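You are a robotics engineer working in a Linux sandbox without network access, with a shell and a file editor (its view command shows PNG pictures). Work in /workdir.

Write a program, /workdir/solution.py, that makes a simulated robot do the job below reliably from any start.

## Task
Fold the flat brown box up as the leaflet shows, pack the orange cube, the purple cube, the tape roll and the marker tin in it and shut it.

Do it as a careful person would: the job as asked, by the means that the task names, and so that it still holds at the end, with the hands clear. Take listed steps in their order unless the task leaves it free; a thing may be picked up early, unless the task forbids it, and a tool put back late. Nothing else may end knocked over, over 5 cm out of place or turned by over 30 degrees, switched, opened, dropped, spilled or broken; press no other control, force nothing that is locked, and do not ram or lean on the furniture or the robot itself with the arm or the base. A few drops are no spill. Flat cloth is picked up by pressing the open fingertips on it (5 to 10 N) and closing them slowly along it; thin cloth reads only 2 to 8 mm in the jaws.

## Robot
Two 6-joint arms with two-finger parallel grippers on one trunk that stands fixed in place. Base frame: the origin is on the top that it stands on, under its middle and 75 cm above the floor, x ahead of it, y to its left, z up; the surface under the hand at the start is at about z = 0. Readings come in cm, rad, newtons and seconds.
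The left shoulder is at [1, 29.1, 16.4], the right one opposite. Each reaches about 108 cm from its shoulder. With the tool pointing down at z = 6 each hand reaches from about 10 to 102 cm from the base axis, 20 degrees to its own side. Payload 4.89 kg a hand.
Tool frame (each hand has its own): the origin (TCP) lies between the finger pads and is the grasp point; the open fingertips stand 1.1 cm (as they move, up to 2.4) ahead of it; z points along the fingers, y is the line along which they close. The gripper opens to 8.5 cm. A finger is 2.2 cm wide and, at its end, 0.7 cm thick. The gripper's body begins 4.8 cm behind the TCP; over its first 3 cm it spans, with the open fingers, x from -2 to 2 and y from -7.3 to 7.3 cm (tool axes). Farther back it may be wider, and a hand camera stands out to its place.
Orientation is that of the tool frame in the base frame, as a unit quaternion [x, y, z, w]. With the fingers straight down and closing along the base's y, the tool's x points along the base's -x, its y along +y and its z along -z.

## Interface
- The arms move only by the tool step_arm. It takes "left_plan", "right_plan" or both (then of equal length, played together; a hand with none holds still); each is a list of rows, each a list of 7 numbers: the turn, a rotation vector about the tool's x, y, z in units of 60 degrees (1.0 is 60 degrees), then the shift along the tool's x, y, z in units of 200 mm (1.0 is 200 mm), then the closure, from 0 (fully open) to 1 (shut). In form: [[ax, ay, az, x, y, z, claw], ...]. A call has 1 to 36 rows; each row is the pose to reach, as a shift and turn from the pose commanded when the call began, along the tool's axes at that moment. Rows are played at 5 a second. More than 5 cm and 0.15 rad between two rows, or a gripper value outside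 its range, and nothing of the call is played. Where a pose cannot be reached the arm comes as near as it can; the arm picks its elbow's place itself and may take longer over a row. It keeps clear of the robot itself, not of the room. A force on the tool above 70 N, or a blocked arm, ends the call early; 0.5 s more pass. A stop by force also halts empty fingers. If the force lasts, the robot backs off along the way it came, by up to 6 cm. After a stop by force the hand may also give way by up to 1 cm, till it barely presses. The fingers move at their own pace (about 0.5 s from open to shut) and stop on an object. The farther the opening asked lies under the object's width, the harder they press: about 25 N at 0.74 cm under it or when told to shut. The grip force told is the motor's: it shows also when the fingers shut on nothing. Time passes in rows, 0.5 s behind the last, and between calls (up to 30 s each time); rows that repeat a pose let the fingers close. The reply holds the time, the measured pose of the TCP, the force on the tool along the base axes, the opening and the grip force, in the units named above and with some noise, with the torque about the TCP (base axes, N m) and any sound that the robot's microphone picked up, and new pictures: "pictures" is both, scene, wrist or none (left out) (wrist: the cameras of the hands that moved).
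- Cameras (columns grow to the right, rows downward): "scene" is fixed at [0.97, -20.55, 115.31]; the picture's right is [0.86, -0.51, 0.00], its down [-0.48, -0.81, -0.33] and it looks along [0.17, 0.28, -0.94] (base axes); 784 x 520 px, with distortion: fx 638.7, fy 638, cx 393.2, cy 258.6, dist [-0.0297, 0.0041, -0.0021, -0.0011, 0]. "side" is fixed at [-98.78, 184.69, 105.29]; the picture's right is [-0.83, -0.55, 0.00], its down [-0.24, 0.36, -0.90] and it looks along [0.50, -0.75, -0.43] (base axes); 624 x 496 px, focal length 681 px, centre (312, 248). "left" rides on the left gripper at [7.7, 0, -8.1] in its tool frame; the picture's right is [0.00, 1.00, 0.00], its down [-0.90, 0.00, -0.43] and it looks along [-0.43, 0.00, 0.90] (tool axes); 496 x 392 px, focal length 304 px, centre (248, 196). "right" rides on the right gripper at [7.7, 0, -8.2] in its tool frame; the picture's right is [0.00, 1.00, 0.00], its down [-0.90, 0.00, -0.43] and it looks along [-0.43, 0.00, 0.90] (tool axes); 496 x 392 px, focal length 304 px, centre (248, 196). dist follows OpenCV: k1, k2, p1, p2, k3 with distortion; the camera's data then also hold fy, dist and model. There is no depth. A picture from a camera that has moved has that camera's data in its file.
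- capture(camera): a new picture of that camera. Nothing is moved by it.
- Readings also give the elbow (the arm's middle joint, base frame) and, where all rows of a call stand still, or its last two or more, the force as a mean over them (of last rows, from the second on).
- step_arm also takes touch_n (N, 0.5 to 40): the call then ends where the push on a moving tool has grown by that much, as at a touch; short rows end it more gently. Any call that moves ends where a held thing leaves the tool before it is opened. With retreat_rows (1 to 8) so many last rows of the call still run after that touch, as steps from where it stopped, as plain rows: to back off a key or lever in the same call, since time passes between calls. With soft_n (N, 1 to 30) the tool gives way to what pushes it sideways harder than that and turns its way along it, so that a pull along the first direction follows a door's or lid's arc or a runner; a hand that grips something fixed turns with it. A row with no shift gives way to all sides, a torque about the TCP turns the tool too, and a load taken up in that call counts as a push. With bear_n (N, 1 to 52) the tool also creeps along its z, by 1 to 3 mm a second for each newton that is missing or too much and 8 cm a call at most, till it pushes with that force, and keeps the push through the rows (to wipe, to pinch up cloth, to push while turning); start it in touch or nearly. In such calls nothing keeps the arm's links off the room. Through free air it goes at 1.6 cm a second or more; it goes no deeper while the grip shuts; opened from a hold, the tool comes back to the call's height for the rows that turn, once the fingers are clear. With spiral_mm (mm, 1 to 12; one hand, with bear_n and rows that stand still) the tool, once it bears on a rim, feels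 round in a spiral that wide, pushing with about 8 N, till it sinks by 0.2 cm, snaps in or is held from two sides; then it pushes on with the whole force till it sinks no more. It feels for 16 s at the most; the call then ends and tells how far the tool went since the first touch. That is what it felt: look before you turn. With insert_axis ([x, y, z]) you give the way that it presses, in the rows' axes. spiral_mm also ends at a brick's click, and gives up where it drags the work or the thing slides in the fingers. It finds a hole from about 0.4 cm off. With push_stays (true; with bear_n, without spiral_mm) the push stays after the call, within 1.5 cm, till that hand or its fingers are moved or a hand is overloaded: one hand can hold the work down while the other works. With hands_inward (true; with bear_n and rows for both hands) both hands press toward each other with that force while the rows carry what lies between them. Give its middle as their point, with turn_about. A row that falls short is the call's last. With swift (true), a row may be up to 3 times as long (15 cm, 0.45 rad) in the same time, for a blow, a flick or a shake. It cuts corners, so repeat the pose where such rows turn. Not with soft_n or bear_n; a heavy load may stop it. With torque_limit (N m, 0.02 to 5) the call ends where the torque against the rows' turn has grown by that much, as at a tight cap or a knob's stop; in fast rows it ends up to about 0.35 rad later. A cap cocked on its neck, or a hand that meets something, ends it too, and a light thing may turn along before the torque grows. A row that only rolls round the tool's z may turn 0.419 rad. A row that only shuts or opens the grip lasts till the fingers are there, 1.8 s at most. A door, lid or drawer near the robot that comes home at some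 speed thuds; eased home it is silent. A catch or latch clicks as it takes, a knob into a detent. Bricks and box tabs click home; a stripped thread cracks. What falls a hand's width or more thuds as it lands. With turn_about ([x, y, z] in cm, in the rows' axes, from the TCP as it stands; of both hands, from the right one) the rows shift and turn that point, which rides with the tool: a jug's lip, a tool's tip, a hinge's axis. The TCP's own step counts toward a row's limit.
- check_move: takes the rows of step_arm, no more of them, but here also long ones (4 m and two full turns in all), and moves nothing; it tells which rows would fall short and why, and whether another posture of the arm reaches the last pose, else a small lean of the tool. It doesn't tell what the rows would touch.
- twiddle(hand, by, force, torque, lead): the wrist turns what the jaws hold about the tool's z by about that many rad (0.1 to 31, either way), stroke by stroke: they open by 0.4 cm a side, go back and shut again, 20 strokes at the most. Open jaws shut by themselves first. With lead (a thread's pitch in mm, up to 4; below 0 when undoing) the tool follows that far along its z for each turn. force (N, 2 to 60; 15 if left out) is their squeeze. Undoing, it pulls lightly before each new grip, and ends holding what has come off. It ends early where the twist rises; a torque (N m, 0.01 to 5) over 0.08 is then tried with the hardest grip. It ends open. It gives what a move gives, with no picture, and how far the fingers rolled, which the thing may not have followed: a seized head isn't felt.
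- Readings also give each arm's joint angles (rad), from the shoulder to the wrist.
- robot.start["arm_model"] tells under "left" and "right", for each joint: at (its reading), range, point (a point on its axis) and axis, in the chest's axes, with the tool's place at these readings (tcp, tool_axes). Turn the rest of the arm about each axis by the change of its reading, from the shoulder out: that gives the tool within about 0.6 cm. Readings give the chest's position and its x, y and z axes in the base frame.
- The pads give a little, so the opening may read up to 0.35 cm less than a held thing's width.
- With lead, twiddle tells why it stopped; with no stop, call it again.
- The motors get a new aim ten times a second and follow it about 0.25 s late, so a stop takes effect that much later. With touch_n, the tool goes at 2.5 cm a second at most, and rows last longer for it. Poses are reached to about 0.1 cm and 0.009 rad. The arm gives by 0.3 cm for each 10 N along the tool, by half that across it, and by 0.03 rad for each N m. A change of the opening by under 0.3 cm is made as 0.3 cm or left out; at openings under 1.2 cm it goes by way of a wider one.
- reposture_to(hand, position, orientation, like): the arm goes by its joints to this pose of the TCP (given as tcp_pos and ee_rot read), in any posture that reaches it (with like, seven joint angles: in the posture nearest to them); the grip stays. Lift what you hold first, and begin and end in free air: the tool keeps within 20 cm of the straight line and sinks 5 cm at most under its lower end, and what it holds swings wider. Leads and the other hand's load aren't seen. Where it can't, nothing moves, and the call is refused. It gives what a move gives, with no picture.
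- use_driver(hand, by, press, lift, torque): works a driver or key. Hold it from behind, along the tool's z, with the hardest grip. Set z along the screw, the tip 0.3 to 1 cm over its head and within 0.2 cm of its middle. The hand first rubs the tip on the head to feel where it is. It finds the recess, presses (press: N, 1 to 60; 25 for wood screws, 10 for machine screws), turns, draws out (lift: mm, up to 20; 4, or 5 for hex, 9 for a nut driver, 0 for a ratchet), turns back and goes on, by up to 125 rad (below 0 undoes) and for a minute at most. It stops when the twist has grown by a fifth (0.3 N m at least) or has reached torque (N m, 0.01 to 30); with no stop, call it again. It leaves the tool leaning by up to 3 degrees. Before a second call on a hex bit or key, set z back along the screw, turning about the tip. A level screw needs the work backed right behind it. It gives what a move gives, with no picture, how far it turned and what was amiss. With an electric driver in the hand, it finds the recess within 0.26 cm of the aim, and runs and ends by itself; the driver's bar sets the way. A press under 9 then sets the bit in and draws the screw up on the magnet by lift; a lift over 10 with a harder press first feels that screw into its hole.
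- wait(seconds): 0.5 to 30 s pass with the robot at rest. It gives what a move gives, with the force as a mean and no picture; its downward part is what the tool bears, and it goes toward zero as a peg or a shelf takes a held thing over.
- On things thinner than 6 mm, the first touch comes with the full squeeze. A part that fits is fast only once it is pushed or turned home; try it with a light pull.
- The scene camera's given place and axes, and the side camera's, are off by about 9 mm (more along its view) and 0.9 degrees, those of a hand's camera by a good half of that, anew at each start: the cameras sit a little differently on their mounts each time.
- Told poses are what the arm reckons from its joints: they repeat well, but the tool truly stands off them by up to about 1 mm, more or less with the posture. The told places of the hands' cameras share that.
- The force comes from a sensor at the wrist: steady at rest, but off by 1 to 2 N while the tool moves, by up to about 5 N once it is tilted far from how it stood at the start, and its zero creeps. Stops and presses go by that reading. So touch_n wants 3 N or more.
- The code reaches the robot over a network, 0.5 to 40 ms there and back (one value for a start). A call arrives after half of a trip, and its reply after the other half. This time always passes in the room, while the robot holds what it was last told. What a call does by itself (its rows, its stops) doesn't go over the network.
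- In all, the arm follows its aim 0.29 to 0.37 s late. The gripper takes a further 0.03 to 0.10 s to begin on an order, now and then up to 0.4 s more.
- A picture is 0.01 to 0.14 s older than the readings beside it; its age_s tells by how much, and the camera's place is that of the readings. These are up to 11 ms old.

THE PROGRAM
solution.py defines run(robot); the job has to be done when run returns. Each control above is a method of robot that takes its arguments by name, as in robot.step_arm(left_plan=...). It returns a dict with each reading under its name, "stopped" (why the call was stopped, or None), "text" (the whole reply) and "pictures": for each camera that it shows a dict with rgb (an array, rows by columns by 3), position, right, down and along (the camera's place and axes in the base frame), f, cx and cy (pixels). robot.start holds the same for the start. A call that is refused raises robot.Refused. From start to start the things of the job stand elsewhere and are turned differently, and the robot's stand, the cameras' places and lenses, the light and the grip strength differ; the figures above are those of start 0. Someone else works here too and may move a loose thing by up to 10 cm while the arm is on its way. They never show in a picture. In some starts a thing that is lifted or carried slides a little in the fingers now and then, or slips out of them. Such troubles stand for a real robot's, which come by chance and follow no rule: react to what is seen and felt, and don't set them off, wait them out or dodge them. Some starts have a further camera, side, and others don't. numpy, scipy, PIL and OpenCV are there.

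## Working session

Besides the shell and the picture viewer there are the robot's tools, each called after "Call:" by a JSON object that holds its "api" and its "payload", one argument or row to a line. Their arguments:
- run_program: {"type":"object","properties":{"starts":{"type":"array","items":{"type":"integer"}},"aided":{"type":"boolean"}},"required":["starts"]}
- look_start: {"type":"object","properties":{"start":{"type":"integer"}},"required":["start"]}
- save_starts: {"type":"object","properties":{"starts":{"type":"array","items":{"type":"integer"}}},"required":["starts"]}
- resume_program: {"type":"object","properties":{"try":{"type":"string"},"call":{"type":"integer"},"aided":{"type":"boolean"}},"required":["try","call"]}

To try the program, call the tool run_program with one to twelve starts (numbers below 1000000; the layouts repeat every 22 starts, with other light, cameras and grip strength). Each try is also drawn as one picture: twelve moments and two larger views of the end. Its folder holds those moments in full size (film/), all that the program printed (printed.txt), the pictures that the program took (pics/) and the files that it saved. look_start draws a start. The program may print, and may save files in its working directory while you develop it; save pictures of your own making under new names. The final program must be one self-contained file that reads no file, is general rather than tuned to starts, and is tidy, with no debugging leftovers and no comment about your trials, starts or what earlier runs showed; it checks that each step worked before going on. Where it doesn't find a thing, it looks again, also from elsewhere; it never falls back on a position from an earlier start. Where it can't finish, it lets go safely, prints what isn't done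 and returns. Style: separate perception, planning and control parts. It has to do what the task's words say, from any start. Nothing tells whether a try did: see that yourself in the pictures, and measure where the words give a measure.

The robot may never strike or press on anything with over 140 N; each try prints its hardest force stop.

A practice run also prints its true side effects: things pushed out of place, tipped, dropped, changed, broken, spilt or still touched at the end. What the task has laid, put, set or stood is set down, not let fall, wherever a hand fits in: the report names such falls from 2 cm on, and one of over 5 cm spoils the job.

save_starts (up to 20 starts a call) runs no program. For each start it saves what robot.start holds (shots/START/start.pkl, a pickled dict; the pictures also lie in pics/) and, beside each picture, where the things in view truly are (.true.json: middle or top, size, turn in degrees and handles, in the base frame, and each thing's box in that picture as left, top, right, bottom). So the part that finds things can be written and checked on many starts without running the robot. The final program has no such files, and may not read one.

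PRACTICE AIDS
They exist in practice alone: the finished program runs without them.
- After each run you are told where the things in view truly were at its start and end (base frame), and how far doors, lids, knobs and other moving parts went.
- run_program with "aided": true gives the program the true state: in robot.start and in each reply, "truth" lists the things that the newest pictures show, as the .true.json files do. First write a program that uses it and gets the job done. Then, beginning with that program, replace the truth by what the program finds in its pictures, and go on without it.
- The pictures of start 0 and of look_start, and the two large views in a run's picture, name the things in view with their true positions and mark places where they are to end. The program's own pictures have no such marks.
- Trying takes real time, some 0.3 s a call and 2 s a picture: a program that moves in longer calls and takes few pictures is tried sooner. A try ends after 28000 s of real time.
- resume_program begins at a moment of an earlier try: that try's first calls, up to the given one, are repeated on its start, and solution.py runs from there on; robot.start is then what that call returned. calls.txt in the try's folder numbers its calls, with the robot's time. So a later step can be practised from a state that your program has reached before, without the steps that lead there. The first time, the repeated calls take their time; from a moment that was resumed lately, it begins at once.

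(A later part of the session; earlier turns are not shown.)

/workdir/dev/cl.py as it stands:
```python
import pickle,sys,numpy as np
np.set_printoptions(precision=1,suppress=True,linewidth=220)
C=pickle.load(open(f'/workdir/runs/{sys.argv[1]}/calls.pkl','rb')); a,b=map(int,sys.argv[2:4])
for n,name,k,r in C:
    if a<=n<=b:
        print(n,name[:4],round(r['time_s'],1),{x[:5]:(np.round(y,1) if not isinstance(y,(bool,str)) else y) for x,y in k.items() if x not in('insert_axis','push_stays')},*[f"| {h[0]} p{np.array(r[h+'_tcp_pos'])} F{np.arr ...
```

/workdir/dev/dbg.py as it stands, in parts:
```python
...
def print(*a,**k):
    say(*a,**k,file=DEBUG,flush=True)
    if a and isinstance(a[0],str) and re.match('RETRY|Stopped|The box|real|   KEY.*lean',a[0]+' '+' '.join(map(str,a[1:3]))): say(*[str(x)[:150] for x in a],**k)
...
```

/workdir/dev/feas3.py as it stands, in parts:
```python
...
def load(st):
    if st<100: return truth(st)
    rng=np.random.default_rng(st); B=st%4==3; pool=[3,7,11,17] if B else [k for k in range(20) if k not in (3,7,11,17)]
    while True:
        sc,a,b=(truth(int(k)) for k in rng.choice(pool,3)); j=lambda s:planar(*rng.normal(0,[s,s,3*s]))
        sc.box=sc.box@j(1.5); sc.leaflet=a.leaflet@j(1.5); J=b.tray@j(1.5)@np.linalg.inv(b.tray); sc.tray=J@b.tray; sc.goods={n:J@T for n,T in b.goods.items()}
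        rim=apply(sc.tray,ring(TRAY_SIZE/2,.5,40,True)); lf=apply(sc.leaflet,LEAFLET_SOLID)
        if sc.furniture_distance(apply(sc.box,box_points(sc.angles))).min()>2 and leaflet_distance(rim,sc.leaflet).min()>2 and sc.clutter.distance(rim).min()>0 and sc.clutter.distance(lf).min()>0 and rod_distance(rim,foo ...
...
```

```bash
cd /workdir; python3 dev/cl.py 107_start59 0 5; ls runs/107_start59 runs/107_start59/film runs/107_start59/pics; python3 - <<'E'
import pickle
C=pickle.load(open('/workdir/runs/107_start59/calls.pkl','rb'))
for n,name,k,r in C: print(n,{a:b for a,b in r.items() if 'joint angles' in a or 'elbow' in a or 'stop' in a})
E
```

```text
1 step 1.6 {} | l p[56.2  2.1 44. ] F[ 0.1 -0.5 -0.9] w8.53 g0.1 | r p[ 58.9 -54.   24.4] F[ 0.  -0.1 -0.3] w8.53 g0.0  
2 step 3.8 {} | l p[56.1  2.1 44. ] F[-0.2 -0.7  0. ] w8.53 g0.0 | r p[ 58.2 -53.   33.2] F[0.3 0.  1. ] w8.53 g0.0 stopped in row 5 (right hand): the arm was blocked (forearm  
runs/107_start59:
calls.pkl
calls.txt
debug.txt
film
film.png
log.pkl
pics
printed.txt
solution.py

runs/107_start59/film:
00_0s.png
01_0s.png
02_0s.png
03_0s.png
04_0s.png
05_0s.png
06_4s.png
07_4s.png
08_4s.png
09_4s.png
10_4s.png
11_4s.png

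runs/107_start59/pics:
000_left.json
000_left.png
000_right.json
000_right.png
000_scene.json
000_scene.png
000_side.json
000_side.png
1 {'stopped': None, 'left_joint angles': [0.463, 0.37, 0.0, 0.887, 1.258, 1.571, 0.463], 'left_elbow': [19.41, 34.49, 56.0], 'right_joint angles': [-0.473, 0.11, 0.0, 1.721, 1.831, 1.571, -0.473], 'right_elbow': [10.41, -43.5, 58.69]}
2 {'stopped': 'stopped in row 5 (right hand): the arm was blocked (forearm on something outside); the commanded pose is now the measured one', 'left_joint angles': [0.463, 0.37, 0.0, 0.883, 1.255, 1.571, 0.463], 'left_elbow': [19.5, 34.5, 55.99], 'right_joint angles': [-0.463, 0.058, 0.0, 1.55, 1.607, 1.571, -0.463], 'right_elbow': [8.5, -42.51, 58.79], 'stops so far': 1, 'stopped in row 5 (right hand)': 'the arm was blocked (forearm on something outside); the commanded pose is now the measured one'}
```

Call:
{"api": "look_start", "payload": {
  "start": 59
}}

```text
time_s: 0.0
left_tcp_pos: [56.13, 2.08, 24.84]
left_ee_rot: [-0.001, 1.0, 0.0, 0.001]
left_contact_force: [0.0, 0.0, 0.0]
left_wrist_torque: [0.0, 0.0, 0.0]
left_grip_width: 8.53
left_gripper_force: 0.0
left_joint angles: [0.461, 0.34, 0.0, 1.422, 1.763, 1.571, 0.463]
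left_elbow: [18.4, 35.12, 56.51]
right_tcp_pos: [58.88, -54.01, 24.43]
right_ee_rot: [0.0, 1.0, 0.0, 0.001]
right_contact_force: [0.0, 0.0, 0.0]
right_wrist_torque: [0.0, 0.0, 0.0]
right_grip_width: 8.53
right_gripper_force: 0.1
right_joint angles: [-0.473, 0.11, 0.0, 1.721, 1.831, 1.571, -0.473]
right_elbow: [10.4, -43.49, 58.6]
chest position: [0.02, 0.01, 16.4]
chest axes: [[1.0, -0.0002, 0.0], [0.0002, 1.0, 0.0], [0.0, 0.0, 1.0]]
pictures: runs/108_start59/pics/000_scene.png, runs/108_start59/pics/000_right.png, runs/108_start59/pics/000_left.png, runs/108_start59/pics/000_side.png
```

```bash
cd /workdir; wc -l src/*.py; cat src/00_head.py src/10_geometry.py
```

```text
    19 src/00_head.py
   356 src/10_geometry.py
   287 src/20_perception.py
   105 src/30_motion.py
   651 src/40_strokes.py
   157 src/50_control.py
   105 src/55_eyes.py
   546 src/60_folder.py
   121 src/70_job.py
  2347 total
"""Fold the flat box as its leaflet shows, pack the four goods in it and shut it.

Parts: geometry, models, perception, planning, control, and the job's steps.
Lengths are in cm, forces in N, joint angles in rad and all other angles in degrees.
"""
import re
from collections import namedtuple
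from contextlib import suppress
from dataclasses import dataclass, field, replace
from functools import lru_cache
from itertools import product

import cv2
import numpy as np
from scipy import ndimage, optimize, sparse
from scipy.sparse.csgraph import dijkstra
from scipy.spatial.transform import Rotation


# ======================================================================================
# Geometry
# ======================================================================================
X, Y, Z = np.eye(3)
HANDS = ("left", "right")


class Failed(Exception):
    """A step of the job did not work."""


class FellShort(Failed):
    """The robot did not take a hand all the way to a pose."""


def other(hand):
    return HANDS[hand == "left"]


def unit(v):
    v = np.asarray(v, float)
    return v / np.linalg.norm(v, axis=-1, keepdims=True)


def wrap(deg, period=360.0):
    return (deg + period / 2) % period - period / 2


def heading(deg):
    return np.array([np.cos(np.radians(deg)), np.sin(np.radians(deg)), 0.0])


def turn(axis, deg):
    """Rotation matrix about a unit axis."""
    k = np.array([[0, -axis[2], axis[1]], [axis[2], 0, -axis[0]], [-axis[1], axis[0], 0]], float)
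    a = np.radians(deg)
    return np.eye(3) + np.sin(a) * k + (1 - np.cos(a)) * k @ k


def pose(p=(0, 0, 0), R=np.eye(3)):
    T = np.eye(4)
    T[:3, :3], T[:3, 3] = R, p
    return T


def planar(x, y, yaw):
    return pose((x, y, 0), turn(Z, yaw))


def yaw_of(T):
    return np.degrees(np.arctan2(T[1, 0], T[0, 0]))


def hinge(point, axis, deg):
    R = turn(axis, deg)
    return pose(point - R @ point, R)


def apply(T, points):
    return np.asarray(points, float) @ T[:3, :3].T + T[:3, 3]


def apply_all(Ts, points):
    """The points under each of several transforms."""
    return points @ np.swapaxes(Ts[..., :3, :3], -1, -2) + Ts[..., None, :3, 3]


def shifted(T, by):
    T = np.array(T)
    T[..., :3, 3] += by
    return T


def blend(A, B, share):
    """The pose that lies this share of the way from A to B."""
    spin = Rotation.from_matrix(A[:3, :3].T @ B[:3, :3]).as_rotvec()
    return pose(A[:3, 3] + share * (B - A)[:3, 3], A[:3, :3] @ Rotation.from_rotvec(share * spin).as_matrix())


def gap(A, B):
    """Distance (cm) and angle (rad) between two poses."""
    cos = (np.trace(A[:3, :3].T @ B[:3, :3]) - 1) / 2
    return np.linalg.norm((A - B)[:3, 3]), np.arccos(np.clip(cos, -1, 1))


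def upright(facing, lean=0.0, toward=0.0):
    """Fingers down, the hand camera on the side `facing`, the wrist leaning to the side `toward`."""
    return turn(heading(toward + 90), lean) @ turn(Z, facing) @ np.diag([1.0, -1.0, -1.0])


# ======================================================================================
# Models: the arms
# ======================================================================================
MIRROR = {"left": -1.0, "right": 1.0}
SHOULDER = {"left": np.array([6.0, 42.0, 16.4]), "right": np.array([6.0, -42.0, 16.4])}
UPPER_ARM, FOREARM, WRIST_LINK, TOOL_LENGTH = 42.5, 39.2, 10.0, 24.2
SHOULDER_OUT, ELBOW_IN, WRIST_OUT = 13.8, 13.1, 12.7
JOINT_LOW = np.array([-2.9, -1.6, 0.3, -1.1, 0.35, -3.03])
JOINT_HIGH = np.array([2.9, 1.9, 2.76, 4.7, 2.8, 3.03])
FULL_OPENING = 8.5


def opening(claw):
    return FULL_OPENING * (1 - claw)


def claw_for(width):
    return float(np.clip(1 - width / FULL_OPENING, 0, 1))


def tip_ahead(claw):
    """How far the fingertips stand ahead of the TCP."""
    return np.interp(claw, [0, 0.25, 0.5, 0.75, 1], [1.1, 1.7, 2.12, 2.33, 2.36])


def at_tip(point, R, claw=1.0, finger=0):
    """The TCP pose that puts the end of one finger (+1, -1), or the middle of both (0), at a point."""
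    offset = [0, finger * (opening(claw) / 2 + 0.35), tip_ahead(claw)]
    return pose(np.asarray(point, float) - R @ offset, R)


def joints_for(hand, poses):
    """Joint angles for TCP poses (elbow up, wrist not flipped); NaN where there are none."""
    s, side_step = MIRROR[hand], SHOULDER_OUT - ELBOW_IN + WRIST_OUT
    x, t = poses[..., :3, 0], poses[..., :3, 2]
    r = poses[..., :3, 3] - TOOL_LENGTH * t - SHOULDER[hand]
    dot = lambda a, b: (a * b).sum(-1)
    with np.errstate(invalid="ignore"):
        phi = np.arctan2(r[..., 1], r[..., 0]) - s * np.arcsin(side_step / np.hypot(r[..., 0], r[..., 1]))
        phi = (phi + np.pi) % (2 * np.pi) - np.pi
        u = np.stack([np.cos(phi), np.sin(phi), 0 * phi], -1)
        psi = np.arctan2(-dot(t, u), -t[..., 2])
        d = u * np.cos(psi)[..., None] - Z * np.sin(psi)[..., None]
        out, up = dot(r, u) - WRIST_LINK * np.cos(psi), r[..., 2] + WRIST_LINK * np.sin(psi)
        elbow = np.arccos((out ** 2 + up ** 2 - UPPER_ARM ** 2 - FOREARM ** 2) / (2 * UPPER_ARM * FOREARM))
        lift = np.arctan2(out, up) - np.arctan2(FOREARM * np.sin(elbow), UPPER_ARM + FOREARM * np.cos(elbow))
        bend = np.arccos(s * (t[..., 1] * u[..., 0] - t[..., 0] * u[..., 1]))
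        roll = s * np.arctan2(dot(np.cross(-d, x), t), dot(-d, x))
    return np.stack([s * phi, lift, elbow, lift + elbow - psi, bend, roll], -1)


def arm_frame(hand, q):
    """The vectors that the arm's links run along: shoulder point, up, the joints' common axis, upper
    arm, forearm, wrist link, and the tool's x, y and z."""
    s = MIRROR[hand]
    sin, cos = (lambda a: np.sin(a)[..., None]), (lambda a: np.cos(a)[..., None])
    phi, fore, psi = s * q[..., 0], q[..., 1] + q[..., 2], q[..., 1] + q[..., 2] - q[..., 3]
    u, a = X * cos(phi) + Y * sin(phi), s * (Y * cos(phi) - X * sin(phi))
    d = u * cos(psi) - Z * sin(psi)
    t = a * cos(q[..., 4]) - (u * sin(psi) + Z * cos(psi)) * sin(q[..., 4])
    x = -d * cos(q[..., 5]) - s * np.cross(t, d) * sin(q[..., 5])
    return np.stack([SHOULDER[hand] + 0 * u, Z + 0 * u, a, u * sin(q[..., 1]) + Z * cos(q[..., 1]),
                     u * sin(fore) + Z * cos(fore), d, x, np.cross(t, x), t], -2)


TCP_MIX = np.array([1, 0, SHOULDER_OUT - ELBOW_IN + WRIST_OUT, UPPER_ARM, FOREARM, WRIST_LINK, 0, 0, TOOL_LENGTH])


def tcp_for(hand, q):
    frame = arm_frame(hand, q)
    T = np.zeros(q.shape[:-1] + (4, 4))
    T[..., :3, :3], T[..., :3, 3], T[..., 3, 3] = np.swapaxes(frame[..., 6:, :], -1, -2), TCP_MIX @ frame, 1
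    return T


@lru_cache(None)
def ball_model(claw):
    """The arm as balls: their middles as mixes of arm_frame's vectors, their radii and their parts."""
    inner, wrist = SHOULDER_OUT - ELBOW_IN, TCP_MIX[2]
    balls = [("base", 7.0, 1, z, 0, 0, 0, 0, 0, 0, 0) for z in (-11, -5, 1)]
    balls += [("shoulder", 6.0, 1, 0, a, 0, 0, 0, 0, 0, 0) for a in (7, 11.5, 15.8)]
    balls += [("upper", 5.0, 1, 0, SHOULDER_OUT, h, 0, 0, 0, 0, 0) for h in np.linspace(6, 38, 8)]
    balls += [("elbow", 5.7, 1, 0, a, UPPER_ARM, 0, 0, 0, 0, 0) for a in (2.5, 8.5, 14.5)]
    balls += [("fore", 4.0, 1, 0, inner, UPPER_ARM, h, 0, 0, 0, 0) for h in np.linspace(5, 35, 8)]
    balls += [("wrist", 4.1, 1, 0, inner + a, UPPER_ARM, FOREARM, 0, 0, 0, 0) for a in (-2, 2, 6, 10)]
    balls += [("wrist", 4.1, 1, 0, wrist, UPPER_ARM, FOREARM, d, 0, 0, 0) for d in (-1, 3, 7, 11)]
    balls += [("wrist", 4.1, 1, 0, wrist, UPPER_ARM, FOREARM, WRIST_LINK, 0, 0, t) for t in (-2, 4)]
    half, tip, knuckle = opening(claw) / 2, tip_ahead(claw), 6.0 - claw
    hand = [("hand", 3.9, 0, 0, z) for z in (-16.5, -13.3, -10.3)]
    hand += [("hand", 1.9, 8.2, 0, -9.2), ("hand", 1.0, 5.5, 0, -10.5), ("hand", 1.9, -3.7, 0, -9.2),
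             ("hand", 2.0, 0, 0, -6.6)]
    for s in (1, -1):
        hand += [("hand", 1.8, 0, s * knuckle, -6.6), ("hand", 2.0, 0, s * 2.8, -6.6),
                 ("hand", 1.6, 0, s * (half + 1.8 + knuckle) / 2, (tip - 11.8) / 2),
                 ("link", 1.6, 0, s * (half + 1.6), tip - 5.2),
                 ("pad", 1.1, 0, s * (half + 0.5), tip - 2.9), ("pad", 1.0, 0, s * (half + 0.4), tip - 1.0)]
    balls += [(part, r, *TCP_MIX[:6], x, y, TOOL_LENGTH + z) for part, r, x, y, z in hand]
    return np.array([b[2:] for b in balls], float), np.array([b[1] for b in balls]), np.array([b[0] for b in balls])


RADII, PARTS = ball_model(0.0)[1:]
HEAVY = np.isin(PARTS, ("base", "shoulder", "upper"))
GRIPPER = np.isin(PARTS, ("hand", "link", "pad"))
GUARD = RADII + 2.0 * HEAVY + 0.5 * np.isin(PARTS, ("upper", "wrist"))  # what the robot keeps from its own links
GIRTH = RADII + 1.8 * (PARTS == "fore")  # what the furniture has to keep from them
BULK = GIRTH + 2.7 * HEAVY  # and the box


def balls_of(hand, q, claw):
    return ball_model(round(float(claw), 2))[0] @ arm_frame(hand, q)


def gripper_balls(poses, claw):
    return apply_all(poses, ball_model(round(float(claw), 2))[0][GRIPPER, 6:] - TOOL_LENGTH * Z)


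def ball_gaps(A, ra, B, rb):
    """The least gap between two sets of balls; leading axes broadcast."""
    A, B = A.astype(np.float32), B.astype(np.float32)
    gaps = A @ np.swapaxes(-2 * B, -1, -2)
    gaps += (A * A).sum(-1)[..., :, None]
    gaps += (B * B).sum(-1)[..., None, :] + 0.01
    np.sqrt(gaps, out=gaps)
    gaps -= (ra[:, None] + rb).astype(np.float32)
    return gaps.min((-1, -2))


POST = [((-0.5, 0, 0), (-0.5, 0, 1), 5.4), ((-9, 0, 9), (2.5, 0, 9), 3.0), ((0, 0, 10), (-24, 0, 100), 2.6)]
FEET = {hand: SHOULDER[hand] + np.outer([-11, -5, 1], Z) for hand in HANDS}
TABLE_REAR = -5.0  # the table reaches at least as far back as the post's foot


def footprints(foot_radius):
    """The post's foot, its bracket and the arms' feet, as rods."""
    return [POST[0], ((-9, 0, 0.5), (2.5, 0, 0.5), 3.0)] + [(foot[0] - 9 * Z, foot[2], foot_radius) for foot in FEET.values()]


def rod_distance(points, rods):
    """Distance to the nearest of some round rods (two ends and a radius each)."""
    distances = []
    for a, b, radius in rods:
        offset, axis = points - np.array(a), np.subtract(b, a)
        offset = offset - np.clip(offset @ axis / (axis @ axis), 0, 1)[..., None] * axis
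        distances.append(np.sqrt(np.einsum("...i,...i", offset, offset)) - radius)
    return np.min(distances, axis=0)


# ======================================================================================
# Models: the box, in its own frame (x to its right, y toward the lid, z up from the table)
# ======================================================================================
CARD = 0.3


def mirrored(half):
    return list(half) + [(-x, y) for x, y in reversed(half)]


def box_panels():
    """Each panel's parent, a point on its crease, the crease's axis and its outline when flat."""
    panels = {
        "floor": (None, (0, 0), X, mirrored([(9.4, -9.9), (9.4, 9.9)])),
        "front": ("floor", (0, -9.9), -X, mirrored([(9.4, -14.9), (9.4, -9.9)])),
        "rim": ("front", (0, -14.9), -X, mirrored([(9.05, -15.55), (9.05, -14.9)])),
        "inner": ("rim", (0, -15.55), -X, mirrored([(8.8, -20.35), (9.05, -15.55)])),
        "back": ("floor", (0, 9.9), X, mirrored([(9.25, 9.9), (9.25, 15.0)])),
        "lid": ("back", (0, 15.0), X, mirrored([(8.85, 15.0), (8.85, 33.7)])),
        "flap": ("lid", (0, 33.7), X, mirrored([(8.4, 33.7), (7.35, 37.75)])),
    }
    for s, name in ((1, "right"), (-1, "left")):
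        flip = lambda points, sy=1: [(s * x, sy * y) for x, y in points]
        ear = [(9.65, 9.55), (14.25, 9.55), (14.25, 13.6), (13.3, 15.4), (9.65, 15.4)]
        wing = [(8.85, 15.3), (10.05, 15.8), (11.05, 16.8), (12.05, 18.3), (12.9, 20.0), (12.9, 31.1), (8.85, 32.8)]
        panels[name + " side"] = ("floor", (9.4 * s, 0), -s * Y, flip([(9.4, -9.7), (14.4, -9.7), (14.4, 9.7), (9.4, 9.7)]))
        panels[name + " front ear"] = (name + " side", (0, -9.55), -X, flip(ear, -1))
        panels[name + " back ear"] = (name + " side", (0, 9.55), X, flip(ear))
        panels[name + " wing"] = ("lid", (8.85 * s, 0), -s * Y, flip(wing))
    return {name: Panel(parent, np.array([*point, CARD / 2]), axis, np.array(outline))
            for name, (parent, point, axis, outline) in panels.items()}


Panel = namedtuple("Panel", "parent point axis outline")
PANELS = box_panels()
SIDES, EARS, WINGS = ([name for name in PANELS if name.endswith(kind)] for kind in ("side", "ear", "wing"))


def panel_frame(name, angles):
    """The transform from the flat blank to where this panel is with the creases at these angles."""
    panel = PANELS[name]
    if panel.parent is None:
        return np.eye(4)
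    return panel_frame(panel.parent, angles) @ hinge(panel.point, panel.axis, angles.get(name, 0.0))


def raised_blocks(angles):
    """The panels that are off the table, as blocks: (pose of the middle, half sizes)."""
    blocks = {}
    for name, panel in PANELS.items():
        low, high, frame = panel.outline.min(0), panel.outline.max(0), panel_frame(name, angles)
        if not np.allclose(frame, np.eye(4), atol=0.1):
            blocks[name] = frame @ pose([*(low + high) / 2, CARD / 2]), np.array([*(high - low) / 2, CARD / 2])
    return blocks


def edge_points(outline, spacing, z):
    """Points along a closed outline."""
    corners = np.column_stack([outline, np.full(len(outline), z)])
    return np.concatenate([np.linspace(a, b, int(np.linalg.norm(b - a) / spacing) + 1, endpoint=False)
                           for a, b in zip(corners, np.roll(corners, -1, 0))])


def box_points(angles):
    return np.concatenate([apply(panel_frame(name, angles), edge_points(panel.outline, 1.2, CARD / 2))
                           for name, panel in PANELS.items()])


def block_distance(points, block):
    T, half = block
    over = np.abs((points - T[..., None, :3, 3]) @ T[..., :3, :3]) - half
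    outside = np.maximum(over, 0)
    return np.sqrt(np.einsum("...i,...i", outside, outside)) + np.minimum(over.max(-1), 0)


def blocks_distance(points, blocks):
    distance = np.full(points.shape[:-1], 99.0)
    for block in blocks:
        distance = np.minimum(distance, block_distance(points, block))
    return distance


# The leaflet's stand, in its own frame: x from the middle of its foot away from the reader.
LEAFLET_WIDTH, LEAFLET_DEPTH, LEAFLET_HEIGHT = 42.0, 19.3, 26.5
LEAFLET_UP, LEAFLET_FACE = turn(Y, 30) @ Z, turn(Y, 30) @ -X
LEAFLET_SOLID = np.concatenate([edge_points(np.array([(x0, -22.5), (x0, 22.5), (x1, 22.5), (x1, -22.5)]), 4.0, z)
                                for z, x0, x1 in ((0, -1.0, 20.3), (27.5, 14.5, 20.3))])
TRAY_SIZE, TRAY_RIM = np.array([21.0, 24.0]), 1.3
GOODS_LEVEL = 0.35  # the height of the tray's floor and of the box's

# A good's frame has its origin under its middle. `period` is the turn after which it looks the same.
Good = namedtuple("Good", "width height radius period")
GOODS = {"orange cube": Good(3.4, 3.4, 2.3, 90), "purple cube": Good(3.4, 3.4, 2.3, 90),
         "tape roll": Good(5.0, 1.9, 2.6, 30), "marker tin": Good(4.9, 2.9, 2.5, 30)}


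def leaflet_distance(points, leaflet):
    local = (points - leaflet[:3, 3]) @ leaflet[:3, :3]
    section = np.maximum.reduce([local @ LEAFLET_FACE, -local[..., 0], local[..., 0] - LEAFLET_DEPTH,
                                 local[..., 2] - LEAFLET_HEIGHT])
    beside = np.abs(local[..., 1]) - LEAFLET_WIDTH / 2
    return np.hypot(np.maximum(section, 0), np.maximum(beside, 0)) + np.minimum(np.maximum(section, beside), 0)


def tray_distance(points, tray):
    """Distance to the tray's rim."""
    local = np.abs((points - tray[:3, 3]) @ tray[:3, :3])
    aside = np.abs((local[..., :2] - TRAY_SIZE / 2 + 0.3).max(-1)) - 0.3
    return np.hypot(np.maximum(aside, 0), np.maximum(local[..., 2] - TRAY_RIM, 0))


def goods_distance(points, goods):
    """Distance to the nearest of some goods, given as their poses by name."""
    distance = np.full(points.shape[:-1], 99.0)
    for name, T in goods.items():
        offset = points - T[:3, 3]
        aside, above = np.hypot(offset[..., 0], offset[..., 1]) - GOODS[name].radius, offset[..., 2] - GOODS[name].height
        distance = np.minimum(distance, np.where(above > 0, np.hypot(np.maximum(aside, 0), above), aside))
    return distance
```

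```bash
cd /workdir; cat src/30_motion.py
```

```text
# ======================================================================================
# Planning: free space
# ======================================================================================
FAR_CORNER = np.array([46.0, 60.0])  # beyond it, on either side, the survey does not tell how tall things are


@dataclass
class Scene:
    """What is known of the things on the table."""
    box: np.ndarray = None
    angles: dict = field(default_factory=lambda: dict.fromkeys(PANELS, 0.0))
    leaflet: np.ndarray = None
    tray: np.ndarray = None
    clutter: Clutter = Clutter(GROUND[..., 0] > 32, 27.0)  # until the table has been seen
    goods: dict = field(default_factory=dict)  # poses of those outside the box
    packed: dict = field(default_factory=dict)  # poses of those inside, in the box's frame
    slack_wing: str = None

    def forget(self, name):
        self.goods.pop(name, None)
        self.packed.pop(name, None)

    def furniture_distance(self, points):
        """Distance to all things but the box."""
        from_corners = np.hypot(np.maximum(FAR_CORNER[0] - points[..., 0], 0), np.maximum(FAR_CORNER[1] - np.abs(points[..., 1]), 0))
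        distance = np.minimum.reduce([self.clutter.distance(points), goods_distance(points, self.goods), from_corners])
        if self.tray is not None:
            distance = np.minimum(distance, tray_distance(points, self.tray))
        return distance if self.leaflet is None else np.minimum(distance, leaflet_distance(points, self.leaflet))

    def box_distance(self, points):
        """Distance to the raised panels of the box."""
        blocks = raised_blocks(self.angles).values() if self.box is not None else ()
        return blocks_distance(points, [(self.box @ T, half) for T, half in blocks])


def own_clearance(hand, q, balls):
    """How far an arm is from its joints' ends (1 cm for 0.015 rad), from itself, the other's foot and the post."""
    far, fore = GRIPPER | (PARTS == "wrist"), PARTS == "fore"
    room = np.minimum.reduce([
        np.minimum(q - JOINT_LOW, JOINT_HIGH - q).min(-1) / 0.015,
        ball_gaps(balls[..., far, :], RADII[far], balls[..., HEAVY, :], GUARD[HEAVY] + 0.8),
        ball_gaps(balls[..., GRIPPER, :], RADII[GRIPPER], balls[..., fore, :], RADII[fore] + 0.5),
        ball_gaps(balls[..., 6:, :], GUARD[6:], FEET[other(hand)], GUARD[:3]),
        (rod_distance(balls[..., 6:, :], POST) - RADII[6:]).min(-1) - 0.5])
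    return np.nan_to_num(room, nan=-99.0)


def clearance(scene, hand, q, claw, neighbour=None):
    """The least room around an arm at joint angles q. `neighbour` holds the other arm's balls; room toward
    it counts for less, as the robot refuses moves that bring its arms close."""
    balls = balls_of(hand, q, claw)
    moving = balls[..., 3:, :]
    room = np.minimum(np.minimum(scene.box_distance(moving), moving[..., 2] - CARD) - BULK[3:],
                      scene.furniture_distance(moving) - GIRTH[3:]).min(-1)
    room = np.minimum(room, own_clearance(hand, q, balls))
    if neighbour is not None:
        room = np.minimum(room, 0.6 * ball_gaps(balls, GUARD, neighbour, GUARD))
    return np.nan_to_num(room, nan=-99.0)


def joint_line(a, b, step=0.04):
    return np.linspace(a, b, int(np.abs(b - a).max() / step) + 2)


def find_route(room_at, start, goal, margin, tries=400):
    """Joint-space corners of a free way from start to goal (two trees that grow toward each other).
    The way keeps `margin` of room, less only near ends that have less. Returns None if there is none."""
    rng = np.random.default_rng(0)
    ends = np.array([start, goal])
    end_room = np.minimum(room_at(ends) - 0.25, margin)

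    def free_part(a, b):
        line = joint_line(a, b)
        from_ends = np.linalg.norm(line[:, None] - ends, axis=-1)
        needed = np.minimum((end_room + 2.5 * from_ends).min(1), margin)
        blocked = np.flatnonzero(room_at(line) < needed)
        return (line, True) if len(blocked) == 0 else (line[:blocked[0]], False)

    if free_part(start, goal)[1]:
        return [start, goal]
    trees = [[[start]], [[goal]]]
    for k in range(tries):
        target = start + rng.uniform() * (goal - start) + rng.normal(0, 0.25 + 0.5 * k / tries, 6) * [1, 1, 1, 1, 0.6, 2]
        joined = []
        for tree in trees:
            branch = min(tree, key=lambda way: np.linalg.norm(way[-1] - target))
            line, whole = free_part(branch[-1], target)
            if len(line) > 2:
                tree.append(branch + [line[-1] if whole else line[-2]])
                target = tree[-1][-1]
            joined.append(tree[-1] if len(line) > 2 and (whole or not joined) else None)
        if all(way is not None for way in joined):
            way = joined[0] + joined[1][-2::-1]
            way = way if way[0] is start else way[::-1]
            for _ in range(30):
                dense = np.concatenate([joint_line(a, b, 0.15)[:-1] for a, b in zip(way, way[1:])] + [[goal]])
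                i, j = np.sort(rng.integers(len(dense), size=2))
                if j > i + 1 and free_part(dense[i], dense[j])[1]:
                    way = [*dense[:i + 1], *dense[j:]]
            return way
        trees.reverse()
    return None
```

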